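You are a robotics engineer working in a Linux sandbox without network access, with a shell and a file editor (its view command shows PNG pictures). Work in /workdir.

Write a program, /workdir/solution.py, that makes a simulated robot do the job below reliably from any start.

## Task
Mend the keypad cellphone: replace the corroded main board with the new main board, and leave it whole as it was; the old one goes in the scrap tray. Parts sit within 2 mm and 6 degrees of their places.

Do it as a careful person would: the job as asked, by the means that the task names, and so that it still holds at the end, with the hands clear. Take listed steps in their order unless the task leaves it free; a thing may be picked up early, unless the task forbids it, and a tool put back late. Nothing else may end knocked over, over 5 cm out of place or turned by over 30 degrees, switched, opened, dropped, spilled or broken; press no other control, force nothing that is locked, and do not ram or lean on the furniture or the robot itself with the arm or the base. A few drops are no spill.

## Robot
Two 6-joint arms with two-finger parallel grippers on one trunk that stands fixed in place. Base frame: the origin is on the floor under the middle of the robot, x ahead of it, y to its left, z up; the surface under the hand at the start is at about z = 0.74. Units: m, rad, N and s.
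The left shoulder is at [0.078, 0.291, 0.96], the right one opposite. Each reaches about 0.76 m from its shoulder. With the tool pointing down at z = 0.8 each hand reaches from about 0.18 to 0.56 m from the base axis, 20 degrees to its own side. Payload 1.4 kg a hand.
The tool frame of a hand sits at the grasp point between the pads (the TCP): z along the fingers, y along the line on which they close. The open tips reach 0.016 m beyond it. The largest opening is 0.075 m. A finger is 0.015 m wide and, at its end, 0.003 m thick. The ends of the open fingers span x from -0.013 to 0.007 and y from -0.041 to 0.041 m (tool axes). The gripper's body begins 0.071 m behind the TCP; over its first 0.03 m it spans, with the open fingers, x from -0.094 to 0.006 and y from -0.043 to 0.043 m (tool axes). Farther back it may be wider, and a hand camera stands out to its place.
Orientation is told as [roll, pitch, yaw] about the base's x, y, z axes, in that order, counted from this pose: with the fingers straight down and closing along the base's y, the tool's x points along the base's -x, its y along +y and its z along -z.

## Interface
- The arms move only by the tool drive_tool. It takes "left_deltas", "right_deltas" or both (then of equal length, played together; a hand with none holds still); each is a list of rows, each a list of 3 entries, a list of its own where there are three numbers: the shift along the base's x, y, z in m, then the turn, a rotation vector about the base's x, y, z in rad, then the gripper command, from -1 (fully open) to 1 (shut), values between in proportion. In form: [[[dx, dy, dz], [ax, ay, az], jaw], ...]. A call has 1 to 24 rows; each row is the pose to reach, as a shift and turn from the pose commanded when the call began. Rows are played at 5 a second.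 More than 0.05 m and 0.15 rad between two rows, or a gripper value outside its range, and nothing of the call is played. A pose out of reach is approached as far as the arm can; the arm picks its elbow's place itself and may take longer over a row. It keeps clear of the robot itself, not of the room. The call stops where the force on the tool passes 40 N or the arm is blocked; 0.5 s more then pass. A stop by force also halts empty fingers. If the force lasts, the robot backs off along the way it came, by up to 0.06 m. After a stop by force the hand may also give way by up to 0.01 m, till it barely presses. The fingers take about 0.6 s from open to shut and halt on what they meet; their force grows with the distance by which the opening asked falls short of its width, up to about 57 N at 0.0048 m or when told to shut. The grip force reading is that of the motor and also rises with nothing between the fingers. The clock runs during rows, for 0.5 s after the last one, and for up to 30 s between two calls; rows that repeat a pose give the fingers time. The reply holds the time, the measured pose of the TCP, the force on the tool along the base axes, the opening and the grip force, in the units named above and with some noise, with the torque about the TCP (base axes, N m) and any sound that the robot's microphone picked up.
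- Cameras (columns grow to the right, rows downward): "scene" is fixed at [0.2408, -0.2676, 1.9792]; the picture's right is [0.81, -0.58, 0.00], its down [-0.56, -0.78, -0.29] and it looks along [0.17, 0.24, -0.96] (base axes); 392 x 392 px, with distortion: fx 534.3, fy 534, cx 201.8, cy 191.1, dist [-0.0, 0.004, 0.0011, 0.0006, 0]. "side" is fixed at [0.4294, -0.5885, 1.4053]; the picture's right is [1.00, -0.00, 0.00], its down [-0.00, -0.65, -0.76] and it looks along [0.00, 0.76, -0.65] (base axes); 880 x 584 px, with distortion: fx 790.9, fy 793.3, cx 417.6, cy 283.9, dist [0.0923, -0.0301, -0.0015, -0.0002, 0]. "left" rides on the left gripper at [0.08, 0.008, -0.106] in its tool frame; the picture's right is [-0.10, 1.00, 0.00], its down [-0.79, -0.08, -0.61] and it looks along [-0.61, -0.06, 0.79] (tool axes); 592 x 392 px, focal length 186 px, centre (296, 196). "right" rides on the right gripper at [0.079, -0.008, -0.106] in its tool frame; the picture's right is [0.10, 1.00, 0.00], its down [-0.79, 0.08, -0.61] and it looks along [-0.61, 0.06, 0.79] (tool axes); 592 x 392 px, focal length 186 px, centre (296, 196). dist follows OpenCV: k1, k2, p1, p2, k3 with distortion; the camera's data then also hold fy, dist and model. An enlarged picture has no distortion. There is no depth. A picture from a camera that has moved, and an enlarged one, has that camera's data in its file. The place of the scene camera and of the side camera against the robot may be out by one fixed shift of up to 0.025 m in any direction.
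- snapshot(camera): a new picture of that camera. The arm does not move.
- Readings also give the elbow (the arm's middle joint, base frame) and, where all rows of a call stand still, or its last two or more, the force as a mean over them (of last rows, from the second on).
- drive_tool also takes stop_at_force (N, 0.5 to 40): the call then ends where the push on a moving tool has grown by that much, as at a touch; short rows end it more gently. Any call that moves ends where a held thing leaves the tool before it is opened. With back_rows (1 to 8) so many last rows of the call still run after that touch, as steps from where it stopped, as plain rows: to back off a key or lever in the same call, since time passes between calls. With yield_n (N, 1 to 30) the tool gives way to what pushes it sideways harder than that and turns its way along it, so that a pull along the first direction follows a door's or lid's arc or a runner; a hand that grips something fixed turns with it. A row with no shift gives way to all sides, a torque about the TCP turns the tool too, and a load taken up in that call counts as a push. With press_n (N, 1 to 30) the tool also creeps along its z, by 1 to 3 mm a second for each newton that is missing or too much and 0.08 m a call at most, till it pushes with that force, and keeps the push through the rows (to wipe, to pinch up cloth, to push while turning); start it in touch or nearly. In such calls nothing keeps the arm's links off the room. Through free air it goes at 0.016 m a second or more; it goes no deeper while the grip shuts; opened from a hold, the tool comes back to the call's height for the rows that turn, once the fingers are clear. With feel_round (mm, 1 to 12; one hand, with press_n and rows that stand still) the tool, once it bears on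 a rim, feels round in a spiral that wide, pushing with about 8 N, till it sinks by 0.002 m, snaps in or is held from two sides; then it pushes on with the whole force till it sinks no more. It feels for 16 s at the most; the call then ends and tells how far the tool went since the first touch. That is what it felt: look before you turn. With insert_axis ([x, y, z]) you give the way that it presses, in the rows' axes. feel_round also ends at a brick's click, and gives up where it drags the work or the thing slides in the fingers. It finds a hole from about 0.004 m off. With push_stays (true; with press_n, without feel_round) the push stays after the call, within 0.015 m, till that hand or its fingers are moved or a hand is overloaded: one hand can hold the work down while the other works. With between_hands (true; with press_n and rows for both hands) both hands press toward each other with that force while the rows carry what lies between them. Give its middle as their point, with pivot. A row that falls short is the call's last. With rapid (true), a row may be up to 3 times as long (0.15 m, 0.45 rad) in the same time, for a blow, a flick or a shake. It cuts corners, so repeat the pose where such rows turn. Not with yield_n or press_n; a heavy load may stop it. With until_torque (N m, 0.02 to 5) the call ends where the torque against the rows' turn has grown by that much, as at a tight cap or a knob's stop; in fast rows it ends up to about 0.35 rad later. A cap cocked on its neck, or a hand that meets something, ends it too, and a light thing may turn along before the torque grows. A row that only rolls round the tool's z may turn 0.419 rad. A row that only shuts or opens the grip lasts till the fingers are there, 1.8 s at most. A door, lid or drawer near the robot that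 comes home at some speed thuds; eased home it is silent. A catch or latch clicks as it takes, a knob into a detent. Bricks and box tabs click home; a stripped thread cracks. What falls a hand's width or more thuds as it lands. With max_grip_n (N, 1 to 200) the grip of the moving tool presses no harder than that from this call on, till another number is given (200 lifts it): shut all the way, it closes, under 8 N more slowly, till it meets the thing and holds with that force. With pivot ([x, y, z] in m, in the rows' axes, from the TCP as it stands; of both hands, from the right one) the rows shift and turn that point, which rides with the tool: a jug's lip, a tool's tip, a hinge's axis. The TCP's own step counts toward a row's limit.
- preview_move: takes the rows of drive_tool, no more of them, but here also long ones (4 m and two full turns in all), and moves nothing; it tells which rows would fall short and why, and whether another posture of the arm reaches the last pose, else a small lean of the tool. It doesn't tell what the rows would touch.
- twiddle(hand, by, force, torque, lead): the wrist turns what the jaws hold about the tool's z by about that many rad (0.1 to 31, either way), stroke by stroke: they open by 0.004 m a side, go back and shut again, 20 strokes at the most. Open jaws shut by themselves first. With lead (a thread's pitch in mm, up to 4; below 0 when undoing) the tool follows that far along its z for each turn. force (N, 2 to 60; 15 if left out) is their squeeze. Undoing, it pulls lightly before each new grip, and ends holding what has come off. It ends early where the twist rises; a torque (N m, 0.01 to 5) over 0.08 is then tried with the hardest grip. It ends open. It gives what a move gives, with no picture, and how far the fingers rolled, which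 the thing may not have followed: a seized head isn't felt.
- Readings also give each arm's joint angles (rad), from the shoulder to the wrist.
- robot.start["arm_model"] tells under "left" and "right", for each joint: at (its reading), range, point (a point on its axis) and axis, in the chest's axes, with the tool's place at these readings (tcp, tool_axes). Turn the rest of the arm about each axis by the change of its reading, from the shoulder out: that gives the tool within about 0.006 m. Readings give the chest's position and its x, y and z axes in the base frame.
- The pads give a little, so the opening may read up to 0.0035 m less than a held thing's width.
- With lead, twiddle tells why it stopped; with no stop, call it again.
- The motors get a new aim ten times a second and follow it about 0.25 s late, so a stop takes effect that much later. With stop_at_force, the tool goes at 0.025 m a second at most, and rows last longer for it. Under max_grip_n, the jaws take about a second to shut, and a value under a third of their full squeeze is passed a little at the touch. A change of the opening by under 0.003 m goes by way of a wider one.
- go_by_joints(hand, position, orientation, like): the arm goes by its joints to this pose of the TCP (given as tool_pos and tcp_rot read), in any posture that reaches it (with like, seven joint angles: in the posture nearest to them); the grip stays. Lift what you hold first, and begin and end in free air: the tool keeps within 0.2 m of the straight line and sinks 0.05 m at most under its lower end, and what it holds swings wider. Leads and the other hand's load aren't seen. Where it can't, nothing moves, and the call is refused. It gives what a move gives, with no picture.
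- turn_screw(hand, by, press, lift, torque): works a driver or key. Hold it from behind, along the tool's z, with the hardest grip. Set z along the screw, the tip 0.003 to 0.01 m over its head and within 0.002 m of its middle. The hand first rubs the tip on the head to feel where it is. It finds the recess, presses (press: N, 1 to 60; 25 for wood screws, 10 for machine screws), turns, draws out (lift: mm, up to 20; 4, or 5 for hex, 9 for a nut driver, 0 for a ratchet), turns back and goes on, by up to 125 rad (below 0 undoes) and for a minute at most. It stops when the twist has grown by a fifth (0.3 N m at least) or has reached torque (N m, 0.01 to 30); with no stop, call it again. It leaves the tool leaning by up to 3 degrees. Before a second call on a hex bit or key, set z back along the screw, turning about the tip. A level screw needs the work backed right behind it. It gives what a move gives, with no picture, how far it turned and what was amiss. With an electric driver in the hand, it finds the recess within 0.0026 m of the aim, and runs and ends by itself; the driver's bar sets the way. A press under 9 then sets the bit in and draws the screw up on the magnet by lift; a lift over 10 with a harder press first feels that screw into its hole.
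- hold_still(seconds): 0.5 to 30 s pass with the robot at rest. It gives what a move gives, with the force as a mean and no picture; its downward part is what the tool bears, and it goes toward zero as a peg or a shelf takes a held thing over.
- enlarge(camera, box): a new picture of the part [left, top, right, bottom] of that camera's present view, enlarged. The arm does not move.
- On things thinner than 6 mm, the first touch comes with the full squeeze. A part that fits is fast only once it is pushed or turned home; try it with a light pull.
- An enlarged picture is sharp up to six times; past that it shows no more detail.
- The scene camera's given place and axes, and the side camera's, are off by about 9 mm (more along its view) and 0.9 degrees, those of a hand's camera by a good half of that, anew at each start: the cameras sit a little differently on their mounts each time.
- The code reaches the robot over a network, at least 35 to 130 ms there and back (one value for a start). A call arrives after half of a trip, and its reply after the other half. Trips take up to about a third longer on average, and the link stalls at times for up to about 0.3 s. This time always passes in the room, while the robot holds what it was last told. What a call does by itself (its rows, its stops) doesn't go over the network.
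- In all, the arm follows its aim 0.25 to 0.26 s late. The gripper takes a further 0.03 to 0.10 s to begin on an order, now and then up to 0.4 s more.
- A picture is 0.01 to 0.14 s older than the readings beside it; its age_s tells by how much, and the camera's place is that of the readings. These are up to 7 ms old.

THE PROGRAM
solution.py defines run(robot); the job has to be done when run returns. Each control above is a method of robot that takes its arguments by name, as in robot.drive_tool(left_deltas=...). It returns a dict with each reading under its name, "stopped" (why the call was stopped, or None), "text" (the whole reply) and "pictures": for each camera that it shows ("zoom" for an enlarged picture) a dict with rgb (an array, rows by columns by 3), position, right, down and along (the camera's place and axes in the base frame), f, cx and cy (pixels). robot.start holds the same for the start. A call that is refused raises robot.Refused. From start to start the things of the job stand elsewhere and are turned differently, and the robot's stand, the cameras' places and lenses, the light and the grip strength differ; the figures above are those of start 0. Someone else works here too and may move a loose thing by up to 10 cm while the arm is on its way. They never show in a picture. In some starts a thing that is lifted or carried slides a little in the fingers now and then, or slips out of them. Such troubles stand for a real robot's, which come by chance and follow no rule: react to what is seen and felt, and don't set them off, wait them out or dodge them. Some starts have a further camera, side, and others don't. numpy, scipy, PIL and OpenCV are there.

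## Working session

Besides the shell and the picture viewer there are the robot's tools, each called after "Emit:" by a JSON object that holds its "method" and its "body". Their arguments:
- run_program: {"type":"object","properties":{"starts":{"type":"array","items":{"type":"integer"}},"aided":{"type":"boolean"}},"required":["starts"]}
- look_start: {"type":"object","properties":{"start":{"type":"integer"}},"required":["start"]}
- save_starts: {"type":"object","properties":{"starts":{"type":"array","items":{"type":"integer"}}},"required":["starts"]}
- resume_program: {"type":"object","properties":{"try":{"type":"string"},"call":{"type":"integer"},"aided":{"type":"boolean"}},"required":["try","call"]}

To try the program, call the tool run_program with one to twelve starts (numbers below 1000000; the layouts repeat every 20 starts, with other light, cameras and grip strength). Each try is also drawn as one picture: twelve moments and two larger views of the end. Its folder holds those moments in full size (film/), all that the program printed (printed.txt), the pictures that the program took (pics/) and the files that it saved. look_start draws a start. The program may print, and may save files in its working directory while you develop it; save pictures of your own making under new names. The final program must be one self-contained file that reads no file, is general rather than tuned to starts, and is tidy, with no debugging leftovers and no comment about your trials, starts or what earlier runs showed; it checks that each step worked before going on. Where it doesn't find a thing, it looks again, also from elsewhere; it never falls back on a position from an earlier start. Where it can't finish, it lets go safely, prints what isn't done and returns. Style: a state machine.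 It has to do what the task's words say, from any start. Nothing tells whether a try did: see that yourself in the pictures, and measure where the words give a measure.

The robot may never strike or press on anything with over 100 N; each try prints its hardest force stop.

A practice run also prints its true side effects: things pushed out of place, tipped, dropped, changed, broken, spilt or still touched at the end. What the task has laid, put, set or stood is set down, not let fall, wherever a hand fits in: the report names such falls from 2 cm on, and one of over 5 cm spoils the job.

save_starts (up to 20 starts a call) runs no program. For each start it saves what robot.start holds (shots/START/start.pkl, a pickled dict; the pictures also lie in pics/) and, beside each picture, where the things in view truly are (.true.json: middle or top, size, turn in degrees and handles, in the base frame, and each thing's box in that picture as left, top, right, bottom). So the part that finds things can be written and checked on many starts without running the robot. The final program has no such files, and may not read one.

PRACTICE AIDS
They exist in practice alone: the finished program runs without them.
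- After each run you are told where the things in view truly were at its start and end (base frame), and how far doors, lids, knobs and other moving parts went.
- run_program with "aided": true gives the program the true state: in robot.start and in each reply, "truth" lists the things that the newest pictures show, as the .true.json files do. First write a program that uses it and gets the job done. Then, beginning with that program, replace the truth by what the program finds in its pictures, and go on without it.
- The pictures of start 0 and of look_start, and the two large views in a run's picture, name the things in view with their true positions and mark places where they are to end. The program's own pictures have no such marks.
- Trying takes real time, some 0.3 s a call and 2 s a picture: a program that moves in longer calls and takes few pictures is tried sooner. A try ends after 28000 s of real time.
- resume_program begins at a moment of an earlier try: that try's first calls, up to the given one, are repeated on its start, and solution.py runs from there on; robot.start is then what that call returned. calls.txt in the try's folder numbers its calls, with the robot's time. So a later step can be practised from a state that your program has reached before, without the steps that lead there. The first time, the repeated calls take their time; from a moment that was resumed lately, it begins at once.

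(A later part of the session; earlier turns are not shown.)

```bash
cd /workdir/dev; wc -l p*.py dbg.py; cat p1_base.py p2a_model.py p2b_parts.py
```

```text
   77 p1_base.py
   84 p2a_model.py
  105 p2b_parts.py
  247 p3_vision.py
  240 p4_arm.py
  202 p4_old.py
  204 p5_world.py
  491 p6_task.py
   94 dbg.py
 1744 total
"""Replace the corroded main board of a keypad phone.

All lengths are in mm and all poses are 4 x 4 matrices. A part's own frame has x across the phone, y toward
its camera end and z up from the part's underside. Parts are located by fitting edge models to pictures of the
hand cameras, and the hands are steered by what those cameras see.
"""
from collections import namedtuple

import cv2
import numpy as np
from scipy.spatial.transform import Rotation

X, Y, Z = np.eye(3)
DOWN = np.diag([-1.0, 1.0, -1.0, 1.0])
TABLE_HEIGHT = 745.0
SAFE_HEIGHT = 58.0
LEAFLET_FOOT = 135.0
CAMERA_BODY = np.array([80.0, 0.0, -106.0])


# ---------------------------------------------------------------- poses

def shift(x=0.0, y=0.0, z=0.0):
    pose = np.eye(4)
    pose[:3, 3] = x, y, z
    return pose


def spin(vector):
    pose = np.eye(4)
    pose[:3, :3] = cv2.Rodrigues(np.asarray(vector, float))[0]
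    return pose


def turn(axis, degrees):
    return spin(axis * np.radians(degrees))


def inv(pose):
    out = np.eye(4)
    out[:3, :3] = pose[:3, :3].T
    out[:3, 3] = -pose[:3, :3].T @ pose[:3, 3]
    return out


def moved(pose, points):
    return np.asarray(points, float) @ pose[:3, :3].T + pose[:3, 3]


def rotvec(pose):
    return Rotation.from_matrix(pose[:3, :3]).as_rotvec()


def twist(pose):
    """The pose as a shift in mm and a rotation vector in degrees."""
    return np.r_[pose[:3, 3], np.degrees(rotvec(pose))]


def untwist(six):
    return shift(*six[:3]) @ spin(np.radians(six[3:]))


def heading(pose):
    return np.degrees(np.arctan2(pose[1, 0], pose[0, 0]))


def tilt(pose):
    return np.degrees(np.arccos(np.clip(pose[2, 2], -1, 1)))


def levelled(pose):
    return shift(*pose[:3, 3]) @ turn(Z, heading(pose))


def norm(vector):
    return float(np.linalg.norm(vector))


# ---------------------------------------------------------------- edge models

LIGHT = np.array([1, 1, 1]) / 3
DARK = -LIGHT
ORANGE = np.array([0.7, 0, -0.7])
BLUE = -ORANGE
GREEN = np.array([-0.3, 1.3, -0.7])
RED = np.array([0.6, -1.25, 0.65])


def rectangle(width, length, x=0.0, y=0.0, corner=0.0):
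    """Counter-clockwise outline, with rounded corners if asked."""
    points = []
    for quarter, (sx, sy) in enumerate([(1, 1), (-1, 1), (-1, -1), (1, -1)]):
        for angle in np.radians(90 * quarter + np.linspace(0, 90, 4 if corner else 1)):
            points.append([x + sx * (width / 2 - corner) + corner * np.cos(angle),
                           y + sy * (length / 2 - corner) + corner * np.sin(angle)])
    return np.array(points)


def oval(width, length, x=0.0, y=0.0, sides=12):
    angles = np.linspace(0, 2 * np.pi, sides, endpoint=False)
    return np.c_[x + width / 2 * np.cos(angles), y + length / 2 * np.sin(angles)]


class Model:
    """Points on the visible edges of a thing, and boxes that hide what lies behind them.

    Each point has its edge's direction, the direction out of the face, and the colour by which the face
    stands out from its surroundings.
    """
    PRINT, TOP, FOOT = 0, 1, -1

    def __init__(self, name, size, step):
        self.name, self.size, self.step = name, np.array(size, float), step
        self.rows, self.boxes = np.zeros((0, 14)), []

    points = property(lambda self: self.rows[:, 0:3])
    tangents = property(lambda self: self.rows[:, 3:6])
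    outward = property(lambda self: self.rows[:, 6:9])
    colours = property(lambda self: self.rows[:, 9:12])
    kinds = property(lambda self: self.rows[:, 12])
    bevels = property(lambda self: self.rows[:, 13])

    def corners(self, pose, margin=0.0):
        half = self.size[:2] / 2 + margin
        return moved(pose, [[*half * (x, y), z] for x in (1, -1) for y in (1, -1) for z in (0, self.size[2])])

    def edge(self, a, b, out, colour, kind=PRINT, bevel=0.0, step=None):
        a, b = np.array(a, float), np.array(b, float)
        count = max(1, round(norm(b - a) / (step or self.step)))
        points = a + np.outer((np.arange(count) + 0.5) / count, b - a) - bevel * (out + kind * Z)
        rest = np.tile(np.r_[(b - a) / norm(b - a), out, colour, kind, bevel], (count, 1))
        self.rows = np.vstack([self.rows, np.c_[points, rest]])

    def path(self, corners, z, colour, kind=PRINT, bevel=0.0, step=None):
        """Level edges through the corners, with the face on their left."""
        corners = np.c_[corners, np.full(len(corners), z)]
        for a, b in zip(corners, corners[1:]):
            self.edge(a, b, np.cross(b - a, Z) / norm(b - a), colour, kind, bevel, step)

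    def patch(self, outline, z, colour, kind=PRINT, bevel=0.0, step=None):
        self.path(np.vstack([outline, outline[:1]]), z, colour, kind, bevel, step)

    def hide(self, outline, low, high):
        self.boxes.append((np.r_[outline.min(axis=0), low], np.r_[outline.max(axis=0), high]))

    def solid(self, outline, low, high, colour, bevel=0.0, foot=None):
        """An upright prism: its top rim shows where the wall is turned away, its foot where the wall is seen."""
        self.patch(outline, high, colour, self.TOP, bevel)
        if foot is not None:
            self.patch(outline, low, foot, self.FOOT, bevel)
        self.hide(outline, low, high)


    def carrying(self, loads):
        """This model together with others that sit on it, each given with its shift."""
        whole = Model(self.name, self.size, self.step)
        whole.rows, whole.boxes = self.rows, list(self.boxes)
        for load, offset in loads:
            whole.rows = np.vstack([whole.rows, load.rows + np.r_[offset, np.zeros(11)]])
            whole.boxes += [(low + offset, high + offset) for low, high in load.boxes]
        return whole


PINS = ((17.5, 53.0), (-17.5, 53.0), (0.0, -55.0))


def bench_model():
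    """The holder with the front shell in it, the rests beside it and the board that they stand on."""
    model = Model("phone holder", (100, 170, 24), 4.0)
    model.solid(rectangle(100.2, 170.4, corner=7.5), 0, 8.6, DARK, foot=DARK)
    bracket = np.array([[-27.9, 50.6], [-27.9, 64], [27.9, 64], [27.9, 50.6],
                        [31.6, 50.6], [31.6, 73.8], [-31.6, 73.8], [-31.6, 50.6]])
    for end in (1, -1):
        model.patch(end * bracket, 20.7, LIGHT, step=3)
        model.hide(rectangle(63.2, 9.8, y=end * 68.9), 0, 20.7)
        for x in (-110, 135):
            model.solid(rectangle(27, 7.5, x, end * 35), 0, 8, DARK, foot=DARK)
    model.hide(rectangle(54, 126), 0, 24)
    model.path(np.array([[330, -100], [330, 115], [-330, 115], [-330, -100]]), 0, ORANGE, step=12)
    return model


def shell_model():
    """What shows of the front shell while it is empty."""
    model = Model("front shell", (54, 126, 24), 3.0)
    model.patch(rectangle(38, 45, y=24.5), 24.1, LIGHT)
    model.patch(rectangle(40, 48, y=-26), 24.1, LIGHT)
    return model


def cover_model():
    model = Model("back cover", (54, 126, 15), 3.0)
    model.solid(rectangle(54, 126, corner=6.7), 0, 15, ORANGE, 0.5, ORANGE)
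    for groove in -0.5 - 5.5 * np.arange(9):
        model.path(np.array([[17, groove + 0.9], [-17, groove + 0.9]]), 15, -ORANGE, step=8)
        model.path(np.array([[-17, groove - 0.9], [17, groove - 0.9]]), 15, -ORANGE, step=8)
    model.patch(rectangle(18.2, 15.2, y=30.1), 15, -ORANGE, step=2)
    return model


def frame_model():
    model = Model("inner frame", (47, 119, 11), 3.0)
    model.solid(rectangle(47, 119), 0, 2.7, LIGHT, 0.3)
    for side in (1, -1):
        model.hide(rectangle(9.5, 24, side * 18.75, 18), 0, 8.7)
    for x, y in PINS:
        model.patch(oval(5.1, 5.1, x, y, 8), 2.7, DARK)
    return model


def battery_model():
    model = Model("battery", (34, 50, 7), 3.0)
    model.solid(rectangle(34, 50, corner=1.5), 0, 7.1, LIGHT, 0.5)
    model.patch(rectangle(31, 9.4, y=18.9), 7.1, DARK, step=2)
    model.patch(rectangle(31, 4.7, y=-21.5), 7.1, RED, step=2)
    return model


def speaker_model():
    model = Model("loudspeaker", (22, 16, 8), 1.5)
    model.solid(rectangle(21.85, 15.9, corner=2), 0, 8, DARK, 0.85, DARK)
    model.patch(oval(16.85, 12.1, sides=44), 8.1, LIGHT)
    return model


def board_model(name, colour, clean):
    model = Model(name, (45, 117, 8), 3.0)
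    model.solid(rectangle(45, 117), 0, 1.3, colour, 0.1, colour)
    for x, y in PINS:
        model.patch(oval(5.1, 5.1, x, y, 8), 1.3, -colour)
    if clean:
        for side in (1, -1):
            model.patch(rectangle(15.2, 21.7, side * 8.9, -18.8), 1.3, LIGHT)
        model.patch(rectangle(18, 9, y=-40), 1.3, -colour)
    model.patch(rectangle(26.2, 20.2, y=18), 8, LIGHT, step=2 if clean else 4)
    model.hide(rectangle(26, 20, y=18), 0, 8)
    return model


def tray_model():
    model = Model("scrap tray", (100, 165, 25), 4.0)
    model.patch(rectangle(100, 165, corner=8), 25, RED, Model.TOP, 1.0)
    model.patch(rectangle(100, 165, corner=8), 0, RED, Model.FOOT, 1.0)
    for side in (1, -1):
        model.hide(rectangle(3, 165, x=side * 48.5), 0, 25)
        model.hide(rectangle(100, 3, y=side * 81), 0, 25)
    return model


def finger_model(opening):
    """The outline of the fingertips as the hand's camera sees it, in the tool's frame."""
    model = Model("fingers", (20, 20, 20), 1.0)
    for side in (1, -1):
        def at(x, y, z):
            return x, side * (opening / 2 + y), z
        model.edge(at(4.7, 0, 16), at(-4.7, 0, 14.9), -side * Y, DARK)
        model.edge(at(-4.7, 0, 14.9), at(-16, 0, 1.6), -side * Y, DARK, step=1.5)
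        model.edge(at(4.7, 0.3, 16), at(4.7, 2.4, 16), Z, DARK, step=0.3)
        model.edge(at(5, 3.1, 15), at(5.3, 7.7, -10), side * Y, DARK, step=1.5)
        model.edge(at(5.3, 9, -14), at(5.3, 15.8, -30), side * Y, DARK, step=1.5)
    return model


BENCH, TRAY, COVER, FRAME = bench_model(), tray_model(), cover_model(), frame_model()
SHELL, BATTERY, SPEAKER = shell_model(), battery_model(), speaker_model()
OLD, NEW = board_model("corroded main board", GREEN, False), board_model("new main board", BLUE, True)
```

```bash
cd /workdir/dev; cat p3_vision.py
```

```text
# ---------------------------------------------------------------- vision

POW = 1


class Picture:
    """A white-balanced picture and its projection; points are given in the camera's frame."""

    def __init__(self, shot, gains=None):
        rgb = np.asarray(shot["rgb"], np.float32)
        self.gains = self.balance(rgb) if gains is None else gains
        self.rgb = rgb * self.gains
        self.height, self.width = rgb.shape[:2]
        self.f = float(shot["f"])
        self.centre = np.array([shot["cx"], shot["cy"]], float) - 0.5
        self.pose = shift(*np.asarray(shot["position"]) * 1000)
        axes = np.column_stack([shot["right"], shot["down"], shot["along"]])
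        self.pose[:3, :3] = Rotation.from_matrix(axes).as_matrix()

    @staticmethod
    def balance(rgb):
        pixels = rgb[::3, ::3].reshape(-1, 3)
        top = pixels.max(axis=1)
        grey = pixels[(top - pixels.min(axis=1) < 0.27 * top) & (top > 70) & (top < 250)]
        if len(grey) < 100:
            return np.ones(3, np.float32)
        return (1 / np.median(grey / grey.mean(axis=1, keepdims=True), axis=0)).astype(np.float32)

    def project(self, points):
        return self.centre + self.f * points[..., :2] / np.maximum(points[..., 2:], 1.0)

    def rays(self, pixels):
        flat = (np.asarray(pixels, float) - self.centre) / self.f
        return np.concatenate([flat, np.ones(flat.shape[:-1] + (1,))], axis=-1)

    def holds(self, pixels, margin=3):
        return np.all((pixels > margin) & (pixels < np.array([self.width, self.height]) - 1 - margin), axis=-1)

    def sample(self, pixels, image=None):
        grid = pixels.reshape(pixels.shape[0], -1, 2).astype(np.float32)
        image = self.rgb if image is None else image
        values = cv2.remap(image, grid, None, cv2.INTER_LINEAR, borderMode=cv2.BORDER_REPLICATE)
        return values.reshape(pixels.shape[:-1] + image.shape[2:])


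def behind(points, pose, boxes, margin):
    """Which points the boxes of a thing at this pose hide from the camera."""
    eye = inv(pose)[:3, 3]
    rays = moved(inv(pose), points) - eye
    rays[np.abs(rays) < 1e-9] = 1e-9
    hidden = np.zeros(len(points), bool)
    for low, high in boxes:
        pad = np.maximum(margin, (low - high) / 2 + 0.05)
        a, b = (low - pad - eye) / rays, (high + pad - eye) / rays
        enter, leave = np.minimum(a, b).max(axis=1), np.maximum(a, b).min(axis=1)
        hidden |= (enter < leave) & (enter > 0) & (enter < 1 - 2.0 / np.linalg.norm(rays, axis=1))
    return hidden


def within(points, hull):
    """Which points the camera sees inside the convex hull of other points."""
    flat = points[:, :2] / points[:, 2:]
    ring = cv2.convexHull((hull[:, :2] / hull[:, 2:]).astype(np.float32))[:, 0]
    sides = np.roll(ring, -1, axis=0) - ring
    offsets = flat[:, None] - ring
    cross = sides[:, 0] * offsets[..., 1] - sides[:, 1] * offsets[..., 0]
    return (cross >= 0).all(axis=1) | (cross <= 0).all(axis=1)


class Screen:
    """What stands in the camera's way: convex hulls, and other things as (pose, model)."""

    def __init__(self, hulls=(), things=()):
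        self.hulls, self.things = list(hulls), list(things)

    def hides(self, points):
        hidden = np.zeros(len(points), bool)
        for hull in self.hulls:
            hidden |= within(points, hull)
        for pose, model in self.things:
            hidden |= behind(points, pose, model.boxes, np.array([1.0, 1.0, -2.0]))
        return hidden


def outline_of(model, pose, screen):
    """Edge points that show at this pose: their numbers, places, tangents and normals across the line of sight."""
    rotation = pose[:3, :3].T
    points, tangents = moved(pose, model.points), model.tangents @ rotation
    across = np.cross(tangents, points)
    across /= np.linalg.norm(across, axis=1, keepdims=True) + 1e-9
    away = np.sum(model.outward @ rotation * points, axis=1) / np.linalg.norm(points, axis=1)
    side = model.outward + model.kinds[:, None] * Z
    across *= np.sign(np.sum(across * (side @ rotation), axis=1))[:, None]
    points = points + across * model.bevels[:, None]
    shown = (points[:, 2] > 25) & (model.kinds * away > -0.02)
    shown &= ~behind(points, pose, model.boxes, -0.5) & ~screen.hides(points)
    return np.flatnonzero(shown), points[shown], tangents[shown], across[shown]


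def directions(picture, points, tangents, across):
    """Pixels of edge points, with the edges' unit tangents and outward normals in the picture."""
    pixels = picture.project(points)
    along = picture.project(points + 0.1 * tangents) - pixels
    along /= np.linalg.norm(along, axis=1, keepdims=True) + 1e-9
    normal = along[:, ::-1] * [1, -1]
    normal *= np.sign(np.sum(normal * (picture.project(points + 0.1 * across) - pixels), axis=1))[:, None]
    return pixels, along, normal


def find_edges(picture, pixels, along, normal, colours, reach):
    """Offsets along the normals of the three strongest steps of the right colour (NaN where there is none)."""
    offsets = np.arange(-np.ceil(reach) - 3, np.ceil(reach) + 3.1, 0.5)
    grid = (pixels[:, None, None] + offsets[:, None, None] * normal[:, None, None]
            + np.arange(-2, 3)[:, None] * along[:, None, None])
    profile = picture.sample(grid).mean(axis=2)
    value = cv2.GaussianBlur(np.einsum("nkc,nc->nk", profile, colours), (7, 1), 1.2)
    step = value[:, :-4] - value[:, 4:]
    strength = step / (cv2.blur(profile.mean(axis=2), (9, 1))[:, 2:-2] + 25)
    peak = (step[:, 1:-1] > step[:, :-2]) & (step[:, 1:-1] >= step[:, 2:])
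    strength = np.where(peak, strength[:, 1:-1], 0)
    best = np.argsort(-strength, axis=1)[:, :3]
    row = np.arange(len(pixels))[:, None]
    before, at, after = step[row, best], step[row, best + 1], step[row, best + 2]
    found = offsets[best + 3] + 0.25 * (before - after) / np.minimum(before - 2 * at + after, -1e-6)
    strength = strength[row, best]
    return np.where((strength > 0.05) & (strength > 0.4 * strength[:, :1]), found, np.nan)


class Fit:
    """A thing's pose in the camera's frame, with the number of edge points in view and the share that agrees."""

    def __init__(self, pose, seen=0, support=0.0):
        self.pose, self.seen, self.support = pose, seen, support
        self.count = count = round(seen * support)
        self.merit = self.support * count ** 0.5
        self.good = self.support > 0.6 and count > 45
        self.plausible = self.support > 0.4 and count > 25


def measure(pictures, model, pose, screen, reach):
    """Lines of sight to the edges found near the model, each looked for in the sharpest picture that holds it."""
    index, points, tangents, across = outline_of(model, pose, screen)
    normals, (scale, lengths) = np.full((len(index), 3, 3), np.nan), np.zeros((2, len(index)))
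    for picture in sorted(pictures, key=lambda p: -p.f):
        pixels, along, normal = directions(picture, points, tangents, across)
        use = picture.holds(pixels, 5) & (scale == 0)
        if not use.any():
            continue
        scale[use] = picture.f / points[use, 2]
        lengths[use] = np.linalg.norm(picture.project(points + tangents) - pixels, axis=1)[use] ** POW
        pixels, along, normal = pixels[use], along[use], normal[use]
        offsets = find_edges(picture, pixels, along, normal, model.colours[index[use]],
                             max(1.5, reach * np.median(scale[use])))
        found = pixels[:, None] + offsets[..., None] * normal[:, None]
        planes = np.cross(picture.rays(found), picture.rays(found + along[:, None]))
        planes /= np.linalg.norm(planes, axis=2, keepdims=True)
        normals[use] = planes * np.sign(np.einsum("nkc,nc->nk", planes, across[use]))[..., None]
    seen = scale > 0
    return index[seen], normals[seen], 0.1 + 0.3 / scale[seen], lengths[seen]


def misses(model, pose, index, normals):
    """For each edge point, the nearest of its lines of sight and the distance from it in mm."""
    gaps = np.einsum("nkc,nc->nk", normals, moved(pose, model.points[index])) + model.bevels[index, None]
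    gaps = np.nan_to_num(gaps, nan=1e3)
    row, nearest = np.arange(len(index)), np.abs(gaps).argmin(axis=1)
    return np.nan_to_num(normals[row, nearest]), gaps[row, nearest]


def refine(pictures, model, pose, screen, doubt, reaches=(3.0, 1.5, 0.8), prior=None):
    """Pull the model onto the edges, held toward the prior pose by its doubt (mm and degrees in its own axes)."""
    prior = pose if prior is None else prior
    stiffness = np.diag(1 / np.square(np.asarray(doubt, float)))
    for reach in reaches:
        index, normals, noise, lengths = measure(pictures, model, pose, screen, reach)
        if len(index) < 12:
            return Fit(pose)
        for width in np.geomspace(1.3 * reach, 0.4 * reach, 6):
            normal, gap = misses(model, pose, index, normals)
            weight = np.clip(1 - (gap / np.maximum(width, 2.5 * noise)) ** 2, 0, 1) ** 2 / (3 * noise) ** 2
            local = normal @ pose[:3, :3]
            slope = np.c_[local, np.radians(np.cross(model.points[index], local))]
            pull = slope.T @ (weight * gap) + stiffness @ twist(inv(prior) @ pose)
            pose = pose @ untwist(-np.linalg.solve(slope.T * weight @ slope + stiffness, pull))
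    agree = np.abs(misses(model, pose, index, normals)[1]) < 1.5 * noise
    return Fit(pose, len(agree), np.average(agree, weights=lengths))


def search(picture, model, pose, screen, radius, angle, keep=4, grain=1.5):
    """Best places for the model among shifts and turns in its own plane, as (score, pose)."""
    level = np.median(model.points[:, 2])
    eye = inv(pose)[:3, 3]
    index = outline_of(model, pose, Screen())[0] if angle < 45 else np.flatnonzero(model.kinds >= 0)
    index = index[np.hypot(*model.points[index, :2].T) < norm(model.size)]
    index = index[::1 + len(index) // 260]
    if len(index) < 12 or eye[2] < model.size[2] + 3:
        return []
    span, pad = int(radius / grain), int(0.75 * norm(model.size) / grain)
    ticks = np.arange(-span - pad, span + pad + 1) * grain
    fine = np.repeat(ticks, 2) + np.tile([-0.25, 0.25], len(ticks)) * grain
    ground = moved(pose, np.dstack([*np.meshgrid(fine, fine), np.full((len(fine),) * 2, level)]))
    blur = max(0.3, 0.2 * grain * picture.f / norm(eye))
    plan = picture.sample(picture.project(ground), cv2.GaussianBlur(picture.rgb, (0, 0), blur))
    plan = cv2.GaussianBlur(cv2.resize(plan, (len(ticks),) * 2, interpolation=cv2.INTER_AREA), (0, 0), 0.7)
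    ground = ground[::2, ::2].reshape(-1, 3)
    free = picture.holds(picture.project(ground)) & (ground[:, 2] > 25)
    free[free] = ~screen.hides(ground[free])
    free = free.reshape(plan.shape[:2]).astype(np.float32)
    slopes = [slope / (plan.mean(axis=2, keepdims=True) + 25) for slope in np.gradient(plan, axis=(1, 0))]
    maps, scored = {}, []
    pitch = np.degrees(1.3 * grain / np.percentile(np.hypot(*model.points[index, :2].T), 80))
    for degrees in np.arange(-(angle // pitch), angle // pitch + 1) * pitch:
        points = moved(turn(Z, degrees), model.points[index])
        points = eye + (points - eye) * ((level - eye[2]) / (points[:, 2] - eye[2]))[:, None]
        cells = np.rint(points[:, :2] / grain).astype(int) + pad
        outward = moved(turn(Z, degrees), model.outward[index])
        sectors = np.rint(np.arctan2(outward[:, 1], outward[:, 0]) * 8 / np.pi).astype(int) % 16
        total, count = np.zeros((2, 2 * span + 1, 2 * span + 1), np.float32)
        for (x, y), sector, colour in zip(cells, sectors, model.colours[index]):
            if 0 <= x <= 2 * pad and 0 <= y <= 2 * pad:
                key = (sector, *colour)
                if key not in maps:
                    drop = -(slopes[0] * np.cos(sector * np.pi / 8) + slopes[1] * np.sin(sector * np.pi / 8))
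                    maps[key] = np.clip(drop @ colour / 0.08, -0.3, 1).astype(np.float32) * free
                window = np.s_[y:y + 2 * span + 1, x:x + 2 * span + 1]
                total += maps[key][window]
                count += free[window]
        score = total / (count + 0.25 * len(index))
        peaks = np.argwhere(score == cv2.dilate(score, np.ones((3, 3))))
        for y, x in peaks[np.argsort(-score[tuple(peaks.T)])[:keep]]:
            scored.append((float(score[y, x]), (np.array([x, y]) - span) * grain, degrees))
    best = []
    for score, offset, degrees in sorted(scored, key=lambda item: -item[0]):
        if all(norm(offset - other) > 2.5 * grain or abs(degrees - turned) > 3.5 * pitch for _, other, turned in best):
            best.append((score, offset, degrees))
        if len(best) == keep:
            break
    return [(score, pose @ shift(*offset) @ turn(Z, degrees)) for score, offset, degrees in best]


def locate(pictures, model, guesses, screen, doubt, radius, angle, grain=1.5, keep=4, likely=None):
    """Search round each guessed pose and refine the best places; the likely pose wins where they are no better."""
    found = [hit for guess in guesses for hit in search(pictures[0], model, guess, screen, radius, angle, keep, grain)]
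    starts = [guesses[0] if likely is None else likely] + [hit[1] for hit in sorted(found, key=lambda h: -h[0])[:keep]]
    fits = [refine(pictures, model, start, screen, doubt, (2 * grain, 1.5 * grain, 1.5, 0.8)) for start in starts]
    return max(fits, key=lambda fit: fit.merit + 0.3 * (fit is fits[0]))
```

```bash
cd /workdir/dev; cat p4_arm.py
```

```text
# ---------------------------------------------------------------- arms

class Trouble(Exception):
    """A step did not work."""


class Arm:
    """Kinematics of one arm in the base frame."""
    JOINTS = [0, 1, 3, 4, 5, 6]

    def __init__(self, start, side):
        model = start["arm_model"][side]
        chest = shift(*np.array(start["chest position"]) * 1000)
        chest[:3, :3] = np.array(start["chest axes"]).T
        self.rest = np.array(model["at"])[self.JOINTS]
        self.low, self.high = np.array(model["range"])[self.JOINTS].T
        self.points = moved(chest, np.array(model["point"])[self.JOINTS] * 1000)
        self.axes = np.array(model["axis"])[self.JOINTS] @ chest[:3, :3].T
        self.axes /= np.linalg.norm(self.axes, axis=1, keepdims=True)
        tool = shift(*np.array(model["tcp"]) * 1000)
        tool[:3, :3] = Rotation.from_matrix(np.array(model["tool_axes"]).T).as_matrix()
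        self.tool = chest @ tool

    def forward(self, angles):
        """The tool's pose and its Jacobian."""
        chain, points, axes = np.eye(4), [], []
        for point, axis, angle in zip(self.points, self.axes, angles - self.rest):
            points.append(moved(chain, point))
            axes.append(chain[:3, :3] @ axis)
            chain = chain @ shift(*point) @ spin(axis * angle) @ shift(*-point)
        pose = chain @ self.tool
        return pose, np.c_[np.cross(axes, pose[:3, 3] - np.array(points)), axes].T

    def room(self, pose):
        """How far in rad the joints stay from their ends and the elbow from straight; below 0 if out of reach."""
        angles, scale = self.rest.copy(), np.r_[1, 1, 1, 300, 300, 300]
        for _ in range(40):
            now, jacobian = self.forward(angles)
            error = gap(now, pose) * scale
            if norm(error) < 0.5:
                return float(min(*(angles - self.low), *(self.high - angles), (angles[2] - 0.4) / 3))
            jacobian = jacobian * scale[:, None]
            step = np.linalg.solve(jacobian.T @ jacobian + 100 * np.eye(6), jacobian.T @ error)
            angles = np.clip(angles + step / max(1, norm(step) / 0.4), self.low, self.high)
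            angles[2] = max(angles[2], 0.3)
        return -1.0


def gap(now, goal):
    """Shift and rotation vector (rad) from one pose to another, along the axes that both are given in."""
    return np.r_[goal[:3, 3] - now[:3, 3], rotvec(goal @ inv(now))]


class Camera:
    """A camera of the robot. Its eye is its pose in the bench frame, once that is known."""
    eye = None

    def __init__(self, robot, name):
        self.robot, self.name = robot, name
        self.wide = Picture(robot.start["pictures"][name])

    def fingers(self):
        return []

    def snapshot(self):
        return Picture(self.robot.snapshot(camera=self.name)["pictures"][self.name], self.wide.gains)

    def enlarge(self, pixels):
        """An enlarged picture that holds these pixels of the whole view."""
        size = np.array([self.wide.width, self.wide.height])
        pixels = np.clip(pixels, 0, size)
        half = size * np.clip(np.max(np.ptp(pixels, axis=0) / size), 1 / 6, 1) / 2
        middle = np.clip((pixels.min(axis=0) + pixels.max(axis=0)) / 2, half, size - half)
        box = [int(edge) for edge in np.r_[middle - half, middle + half]]
        return Picture(self.robot.enlarge(camera=self.name, box=box)["pictures"]["zoom"], self.wide.gains)

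    def close_up(self, points):
        """An enlarged picture that holds these points of the bench frame."""
        return self.enlarge(self.wide.project(moved(inv(self.eye), points)))


class Hand(Camera):
    """One hand with its camera. Poses are those of the tool in the bench frame, as corrected by the camera."""
    TIP = np.array([[4.7, 0, 16], [-4.7, 0, 14.9]])
    FINGER = np.array([[8, -1.5, 18], [8, 5, 18], [-7, -1.5, 17], [-18, -1.5, 2], [8, 10, -11], [-50, -1.5, -50],
                       [15, -1.5, -60], [15, 32, -60]])
    BODY = np.array([[x, y, z] for x in (10, -95) for y in (-75, 75) for z in (-58, -105)])

    def __init__(self, robot, name):
        super().__init__(robot, name)
        self.reply, self.arm = robot.start, Arm(robot.start, name)
        self.home = shift(230, 330 if name == "left" else -330, 990) @ DOWN
        self.mount = inv(self.reading()) @ self.wide.pose
        self.bench, self.offset, self.lean = np.eye(4), np.zeros(3), np.eye(4)
        self.lag, self.jaw, self.sounds = np.zeros(6), -1.0, ""
        self.calibrated = self.registered = self.parked = False

    def reading(self):
        pose = shift(*np.array(self.reply[self.name + "_tool_pos"]) * 1000)
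        pose[:3, :3] = Rotation.from_euler("xyz", self.reply[self.name + "_tcp_rot"]).as_matrix()
        return pose @ DOWN

    @property
    def opening(self):
        return self.reply[self.name + "_grip_width"] * 1000

    @property
    def pose(self):
        read = inv(self.bench) @ self.reading()
        pose = self.lean @ read
        pose[:3, 3] = read[:3, 3] + self.offset
        return pose

    @property
    def eye(self):
        return self.pose @ self.mount

    @property
    def tip_height(self):
        return moved(self.pose, self.TIP)[:, 2].min()

    def as_read(self, pose):
        """What the readings will say when the tool is at this pose."""
        read = inv(self.lean) @ pose
        read[:3, 3] = pose[:3, 3] - self.offset
        return self.bench @ read

    def correct(self, eye):
        """Take this as the camera's true pose."""
        pose, read = eye @ inv(self.mount), inv(self.bench) @ self.reading()
        self.offset = pose[:3, 3] - read[:3, 3]
        self.lean = spin(rotvec(pose @ inv(read)))

    def room(self, pose):
        return self.arm.room(self.as_read(pose))

    def play(self, changes, **options):
        """Play shifts and turns in base axes from the commanded pose; tells whether they ran to their end."""
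        before = self.reading()
        rows = [[(change[:3] / 1000).tolist(), change[3:].tolist(), self.jaw] for change in changes]
        self.reply = self.robot.drive_tool(**{self.name + "_deltas": rows}, **options)
        self.sounds += " ".join(line for line in self.reply["text"].splitlines() if line.startswith("heard"))
        self.lag = np.zeros(6) if self.reply["stopped"] else self.lag + changes[-1] - gap(before, self.reading())
        return not self.reply["stopped"]

    def drive(self, change, stride=25.0):
        """Move the commanded pose by a shift and turn in base axes."""
        count = max(1, norm(change[:3]) / stride, norm(change[3:]) / 0.1)
        calls = int(np.ceil(count / 24))
        count = int(np.ceil(count / calls))
        return all(self.play(np.outer(np.arange(1, count + 1) / (count * calls), change)) for _ in range(calls))

    def step(self, goal, gain=1.0, stride=25.0):
        self.parked = False
        return self.drive(gain * gap(self.reading(), self.as_read(goal)), stride)

    def near(self, goal, within):
        """Whether the tool is this near to a pose across the bench, in height and in degrees."""
        error = gap(self.pose, goal)
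        return bool(np.all(np.array([norm(error[:2]), abs(error[2]), np.degrees(norm(error[3:]))]) < within))

    def go(self, goal, within=(4, 3, 2), tries=5, stride=25.0):
        """The soft arm stops short, so what is left is commanded again until the tool is near enough."""
        for attempt in range(tries):
            if self.near(goal, within) or not self.step(goal, 0.75 if attempt else 1.0, stride):
                break
        return self.near(goal, within)

    def push(self, depth):
        """Move the commanded pose straight down; the soft arm then presses on what stops it."""
        return self.drive(np.r_[0, 0, -depth, 0, 0, 0], 3.0)

    def press(self, depth):
        """Push down by so much and take the push back."""
        way = np.linspace(0, depth, 9)[1:]
        return self.play(np.outer(np.r_[way, depth, depth, depth, way[-2::-2], 0], [0, 0, -1, 0, 0, 0]))

    def wiggle(self, radius):
        """Rub round in a widening spiral and come back to the middle."""
        angles = np.linspace(0, 5 * np.pi, 21)[1:]
        spiral = np.zeros((21, 6))
        spiral[:20, :2] = np.c_[np.cos(angles), np.sin(angles)] * np.linspace(radius / 2, radius, 20)[:, None]
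        return self.play(spiral)

    def touch_down(self, limit):
        """Sink until the hand no longer follows; tells whether it met something within the limit."""
        start = self.pose[2, 3]
        self.push(4)
        self.lag = np.zeros(6)
        while start - self.pose[2, 3] < limit:
            if not self.push(3) or self.lag[2] < -6.5:
                self.push(self.lag[2] / 2)
                return True
        return False

    def set_jaw(self, opening, **options):
        self.jaw = float(np.clip(1 - opening / 37.5, -1, 1))
        self.play(np.zeros((1, 6)), **options)

    def rise(self, height):
        """Go straight up until the fingertips are at least this high."""
        if self.tip_height < height - 4:
            self.go(shift(z=height - self.tip_height) @ self.pose, (8, 4, 4), 4, 12.0)

    def park(self):
        if not self.parked:
            self.rise(SAFE_HEIGHT)
            self.drive(gap(self.reading(), self.home))
            self.parked = True

    def fingers(self):
        """Convex hulls of the gripper in the camera's frame."""
        hulls = [(self.FINGER + [0, self.opening / 2, 0]) * [1, side, 1] for side in (1, -1)] + [self.BODY]
        return [moved(inv(self.mount), hull) for hull in hulls]

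    def calibrate(self):
        """Find where the camera really sits, from the open fingertips in its picture."""
        self.set_jaw(75)
        model, guess = finger_model(self.opening), inv(self.mount)
        tips = [[x, y, z] for x in (-20, 15) for y in (-58, 58) for z in (-20, 30)]
        fit = find_fingers(self.enlarge(self.wide.project(moved(guess, tips))), model, guess)
        if fit.support > 0.75 and fit.count > 70:
            self.mount, self.calibrated = inv(fit.pose), True
        return self.calibrated


def find_fingers(picture, model, guess):
    """Try the fingers' outline at all likely places of the camera and refine the best."""
    smooth = cv2.GaussianBlur(picture.rgb.mean(axis=2), (0, 0), 4)
    slopes = np.dstack(np.gradient(smooth, axis=(1, 0))) / (smooth[..., None] + 25)
    _, points, tangents, across = outline_of(model, guess, Screen())
    normal = directions(picture, points, tangents, across)[2]
    side, depth = np.arange(-14, 14.1, 1.0), np.arange(-27, 27.1, 3.0)
    shifts = np.stack(np.meshgrid(side, side, depth), axis=-1).reshape(-1, 3)
    match = np.sum(picture.sample(picture.project(points + shifts[:, None]), slopes) * normal, axis=2)
    best = shifts[np.argsort(-np.clip(match, -0.01, 0.03).sum(axis=1))[:4]]
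    fits = [refine([picture], model, shift(*offset) @ guess, Screen(), (9, 9, 9, 0.2, 0.2, 0.2), (2, 1, 0.6))
            for offset in best]
    return max(fits, key=lambda fit: fit.count)
```

```bash
cd /workdir/dev; cat p5_world.py
```

```text
# ---------------------------------------------------------------- what is where

# seat: the part's pose in the phone, or in the frame for a rider; guide: the height over the seat at which it meets
# the part below; play: how far off it still goes in; lift: the height at which it is carried; handle: where the
# fingertips go; widths: the width of the grip for each yaw of the hand.
Handling = namedtuple("Handling", "seat guide play lift handle widths")
BOARD_HANDLING = Handling(shift(-0.2, 0.4, 24), 5.0, 1.3, 40, (0, 18, 2.0), {90: 26, 0: 20, -90: 26, 180: 20})
HANDLING = {
    COVER: Handling(shift(0, -0.2, 24.1), 11.5, 1.0, 46, (0, 0, 4.5), {90: 54, -90: 54}),
    SPEAKER: Handling(shift(0, 45, 2.7), 4.0, 0.8, 44, (0, 0, 4.5), {90: 22, 0: 16, -90: 22, 180: 16}),
    BATTERY: Handling(shift(0, -23.2, 2.7), 4.0, 0.8, 44, (0, 0, 2.5), {90: 34, -90: 34}),
    FRAME: Handling(shift(0, 0.5, 24.6), 7.0, 0.8, 41, (0, 16, 2.6), {90: 47, -90: 47}),
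    NEW: BOARD_HANDLING,
    OLD: BOARD_HANDLING,
}
RIDERS = (BATTERY, SPEAKER)
STACK = (NEW, FRAME, BATTERY, SPEAKER, COVER)
LATCHING = (FRAME, COVER)


def misfit(part, pose, seat):
    """How far a part's corners are beside their places at the most, and how far above them at the least and most."""
    corners = part.corners(np.eye(4))[::2]
    error = moved(inv(seat) @ pose, corners) - corners
    return np.abs(error[:, :2]).max(), error[:, 2].min(), error[:, 2].max()


def overlap(thing, pose, other, other_pose, margin=0.0):
    """Whether two things overlap as seen from above, the first with a margin round it."""
    outlines = [cv2.convexHull(corners[:, :2].astype(np.float32))
                for corners in (thing.corners(pose, margin), other.corners(other_pose))]
    return cv2.intersectConvexConvex(*outlines)[0] > 5


def find_phone(camera):
    """The holder's pose in the base frame and the camera's pose beside it, from the orange cover; None if not seen."""
    picture = camera.snapshot()
    hue, saturation, value = cv2.split(cv2.cvtColor(np.clip(picture.rgb / 255, 0, 1), cv2.COLOR_RGB2HSV))
    orange = (hue > 10) & (hue < 42) & (saturation > 0.5) & (value > 0.2)
    _, _, stats, middles = cv2.connectedComponentsWithStats(orange.astype(np.uint8))
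    blobs = []
    for area, middle in zip(stats[1:, cv2.CC_STAT_AREA], middles[1:]):
        ray = picture.pose[:3, :3] @ picture.rays(middle)
        depth = (TABLE_HEIGHT + 39 - picture.pose[2, 3]) / min(ray[2], -0.1)
        share = area * (depth / picture.f) ** 2 / (COVER.size[0] * COVER.size[1])
        if 0.25 < share < 3:
            blobs.append((abs(np.log(share)), middle, depth, picture.pose[:3, 3] + depth * ray))
    for _, middle, depth, point in sorted(blobs, key=lambda blob: blob[0])[:4]:
        close = camera.enlarge(middle + np.array([[-1, -1], [1, 1]]) * 120 * picture.f / depth)
        guess = inv(picture.pose) @ shift(*point - 15 * Z)
        cover = locate([close], COVER, [guess], Screen(camera.fingers()), (20, 20, 20, 2, 2, 20), 35, 180, 2.0, 6)
        screen = Screen(camera.fingers(), [(cover.pose, COVER)])
        holder = refine([close], BENCH, cover.pose @ inv(HANDLING[COVER].seat), screen, (3, 3, 3, 1, 1, 1))
        if cover.good and holder.plausible:
            pose = picture.pose @ holder.pose
            pose[:3, 3] += (pose[:3, 3] - picture.pose[:3, 3]) * (
                (TABLE_HEIGHT - pose[2, 3]) / (pose[2, 3] - picture.pose[2, 3]))
            return levelled(pose), inv(holder.pose)
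    return None


class World:
    """Where the things are in the bench frame, whose origin is under the middle of the phone.

    The battery and the loudspeaker ride in their bays of the frame. One that has been shaken out lies on its own,
    or is missing, with only a guess at its place.
    """

    def __init__(self):
        self.lying = {BENCH: np.eye(4), TRAY: shift(255), NEW: shift(135, 0, 7)}
        self.lying.update({part: HANDLING[part].seat for part in (OLD, FRAME, COVER)})
        self.missing = {}
        self.held = self.hand = self.grip = None
        self.overseers = []

    def __getitem__(self, thing):
        if thing is self.held:
            return self.hand.pose @ self.grip
        return self.seat(thing) if self.riding(thing) else {**self.missing, **self.lying}[thing]

    def __setitem__(self, thing, pose):
        self.missing.pop(thing, None)
        self.lying[thing] = shift(z=-pose[2, 3]) @ levelled(pose) if thing is TRAY else pose
        if thing is self.held:
            self.grip = inv(self.hand.pose) @ pose
        elif thing in RIDERS and self.in_seat(thing):
            del self.lying[thing]

    def riding(self, part):
        return part not in self.lying and part not in self.missing

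    def model(self, thing):
        if thing is not FRAME:
            return thing
        return FRAME.carrying([(rider, HANDLING[rider].seat[:3, 3]) for rider in RIDERS if self.riding(rider)])

    def seat(self, part):
        """Where a part belongs; the frame has to pass over the can of the board below it."""
        seat = HANDLING[part].seat
        if part in RIDERS:
            seat = self[FRAME] @ seat
        if part is SPEAKER and not self.riding(part) and abs(heading(inv(seat) @ self[part])) > 90:
            seat = seat @ turn(Z, 180)
        if part is FRAME:
            seat = shift(*np.clip(self[NEW] - HANDLING[NEW].seat, -1, 1)[:2, 3]) @ seat
        return seat

    def in_seat(self, part):
        beside, _, above = misfit(part, self[part], self.seat(part))
        return part not in self.missing and max(beside, above) < (2.1 if part is SPEAKER else 1.7)

    def in_tray(self, part):
        corners = part.corners(inv(self[TRAY]) @ self[part])[::2]
        return bool(np.all(np.abs(corners[:, :2]) < TRAY.size[:2] / 2) and np.ptp(corners[:, 2]) < 16)

    def take(self, hand, part):
        """The part is gripped; what lies loose on it may come along or stay behind."""
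        self.lying[part] = self[part]
        self.held, self.hand, self.grip = part, hand, inv(hand.pose) @ self[part]
        for rider in RIDERS:
            if part is FRAME and rider in self.lying and overlap(part, self[part], rider, self[rider]):
                self.missing[rider] = self.lying.pop(rider)

    def leave(self):
        if self.held:
            self.lying[self.held], self.held = self[self.held], None

    def lose(self):
        """The held part has fallen onto what lies under it."""
        part, pose = self.held, levelled(self[self.held])
        pose[2, 3] = min(pose[2, 3], self.top(pose[:3, 3], 0, part))
        self.lying[part], self.held = pose, None

    def top(self, point, margin, but):
        """The height of the highest thing within a margin round a point."""
        height = 0.0
        for thing in self.lying:
            local = moved(inv(self[thing]), point)
            for low, high in self.model(thing).boxes if thing is not but else ():
                if np.all((local > low - margin)[:2] & (local < high + margin)[:2]):
                    height = max(height, moved(self[thing], [*np.clip(local, low, high)[:2], high[2]])[2])
        return height

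    def screen(self, camera, but):
        view = inv(camera.eye)
        return Screen(camera.fingers(),
                      [(view @ self[thing], self.model(thing)) for thing in self.lying if thing is not but])

    def register(self, hand, pictures, radius):
        """Correct the hand's pose by the holder as its camera sees it, trying other heights if the fit is poor."""
        view, screen = inv(hand.eye), self.screen(hand, BENCH)
        doubt = np.array([1, 1, 1, 0.3, 0.3, 0.3]) * min(radius, 12)
        fit = Fit(view)
        for lifts in ([0], [-1, 1, -2, 2]):
            if fit.support < 0.78:
                guesses = [view @ shift(z=lift * (2.5 + radius / 6)) for lift in lifts]
                other = locate(pictures, BENCH, guesses, screen, doubt, radius + 4, radius / 8, 1.5 + radius / 50)
                fit = other if other.merit > fit.merit + 0.3 else fit
        if fit.good:
            hand.correct(inv(fit.pose))
        return fit.good

    def glimpse(self, camera, pictures, thing, pose, radius):
        """The best fit of a thing within a radius of a pose."""
        doubt = np.array([1, 1, 1, 0.8, 0.8, 0.8]) * min(radius, 5)
        return locate(pictures, self.model(thing), [inv(camera.eye) @ pose], self.screen(camera, thing), doubt,
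                      radius, radius / 2)

    def sight(self, camera, pictures, thing, pose, radius):
        fit = self.glimpse(camera, pictures, thing, pose, radius)
        if fit.good:
            self[thing] = camera.eye @ fit.pose
        return fit

    def look(self, hand, thing, radius=6):
        """Locate the hand, where it has the holder in view, and a thing that should be about where it was."""
        area, distance = thing.corners(self[thing], radius), abs(self[thing][0, 3])
        if distance < 40 and thing not in RIDERS:
            pictures = [hand.close_up(np.vstack([area, BENCH.corners(np.eye(4), 3)]))]
        else:
            pictures = [hand.close_up(area)] + ([hand.snapshot()] if distance < 210 else [])
        if distance < 210:
            self.register(hand, pictures[::-1], radius)
        return self.sight(hand, pictures, thing, self[thing], radius)

    def scan(self, camera, thing, middle):
        """Search for a thing at any heading and height round a point, then confirm it in a close-up."""
        view = inv(camera.eye)
        picture = camera.close_up(thing.corners(shift(*middle), 110))
        guesses = [view @ shift(*middle, height) for height in ((0,) if thing is TRAY else (3, 16, 29))]
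        fit = locate([picture], self.model(thing), guesses, self.screen(camera, thing), (9, 9, 9, 9, 9, 9), 125, 180,
                     min(3.0, thing.size[0] / 15), 8, view @ self[thing])
        pose = camera.eye @ fit.pose
        return fit.count > 25 and self.sight(camera, [camera.close_up(thing.corners(pose, 20))], thing, pose, 8).good

    def muster(self, hand):
        """Check that the riders are still in their bays; tells those that aren't."""
        pictures = [hand.close_up(FRAME.corners(self[FRAME], 6))]
        gone = {rider: self[rider] for rider in filter(self.riding, RIDERS)
                if not self.glimpse(hand, pictures, rider, self[rider], 0.5).good}
        self.missing.update(gone)
        return list(gone)
```

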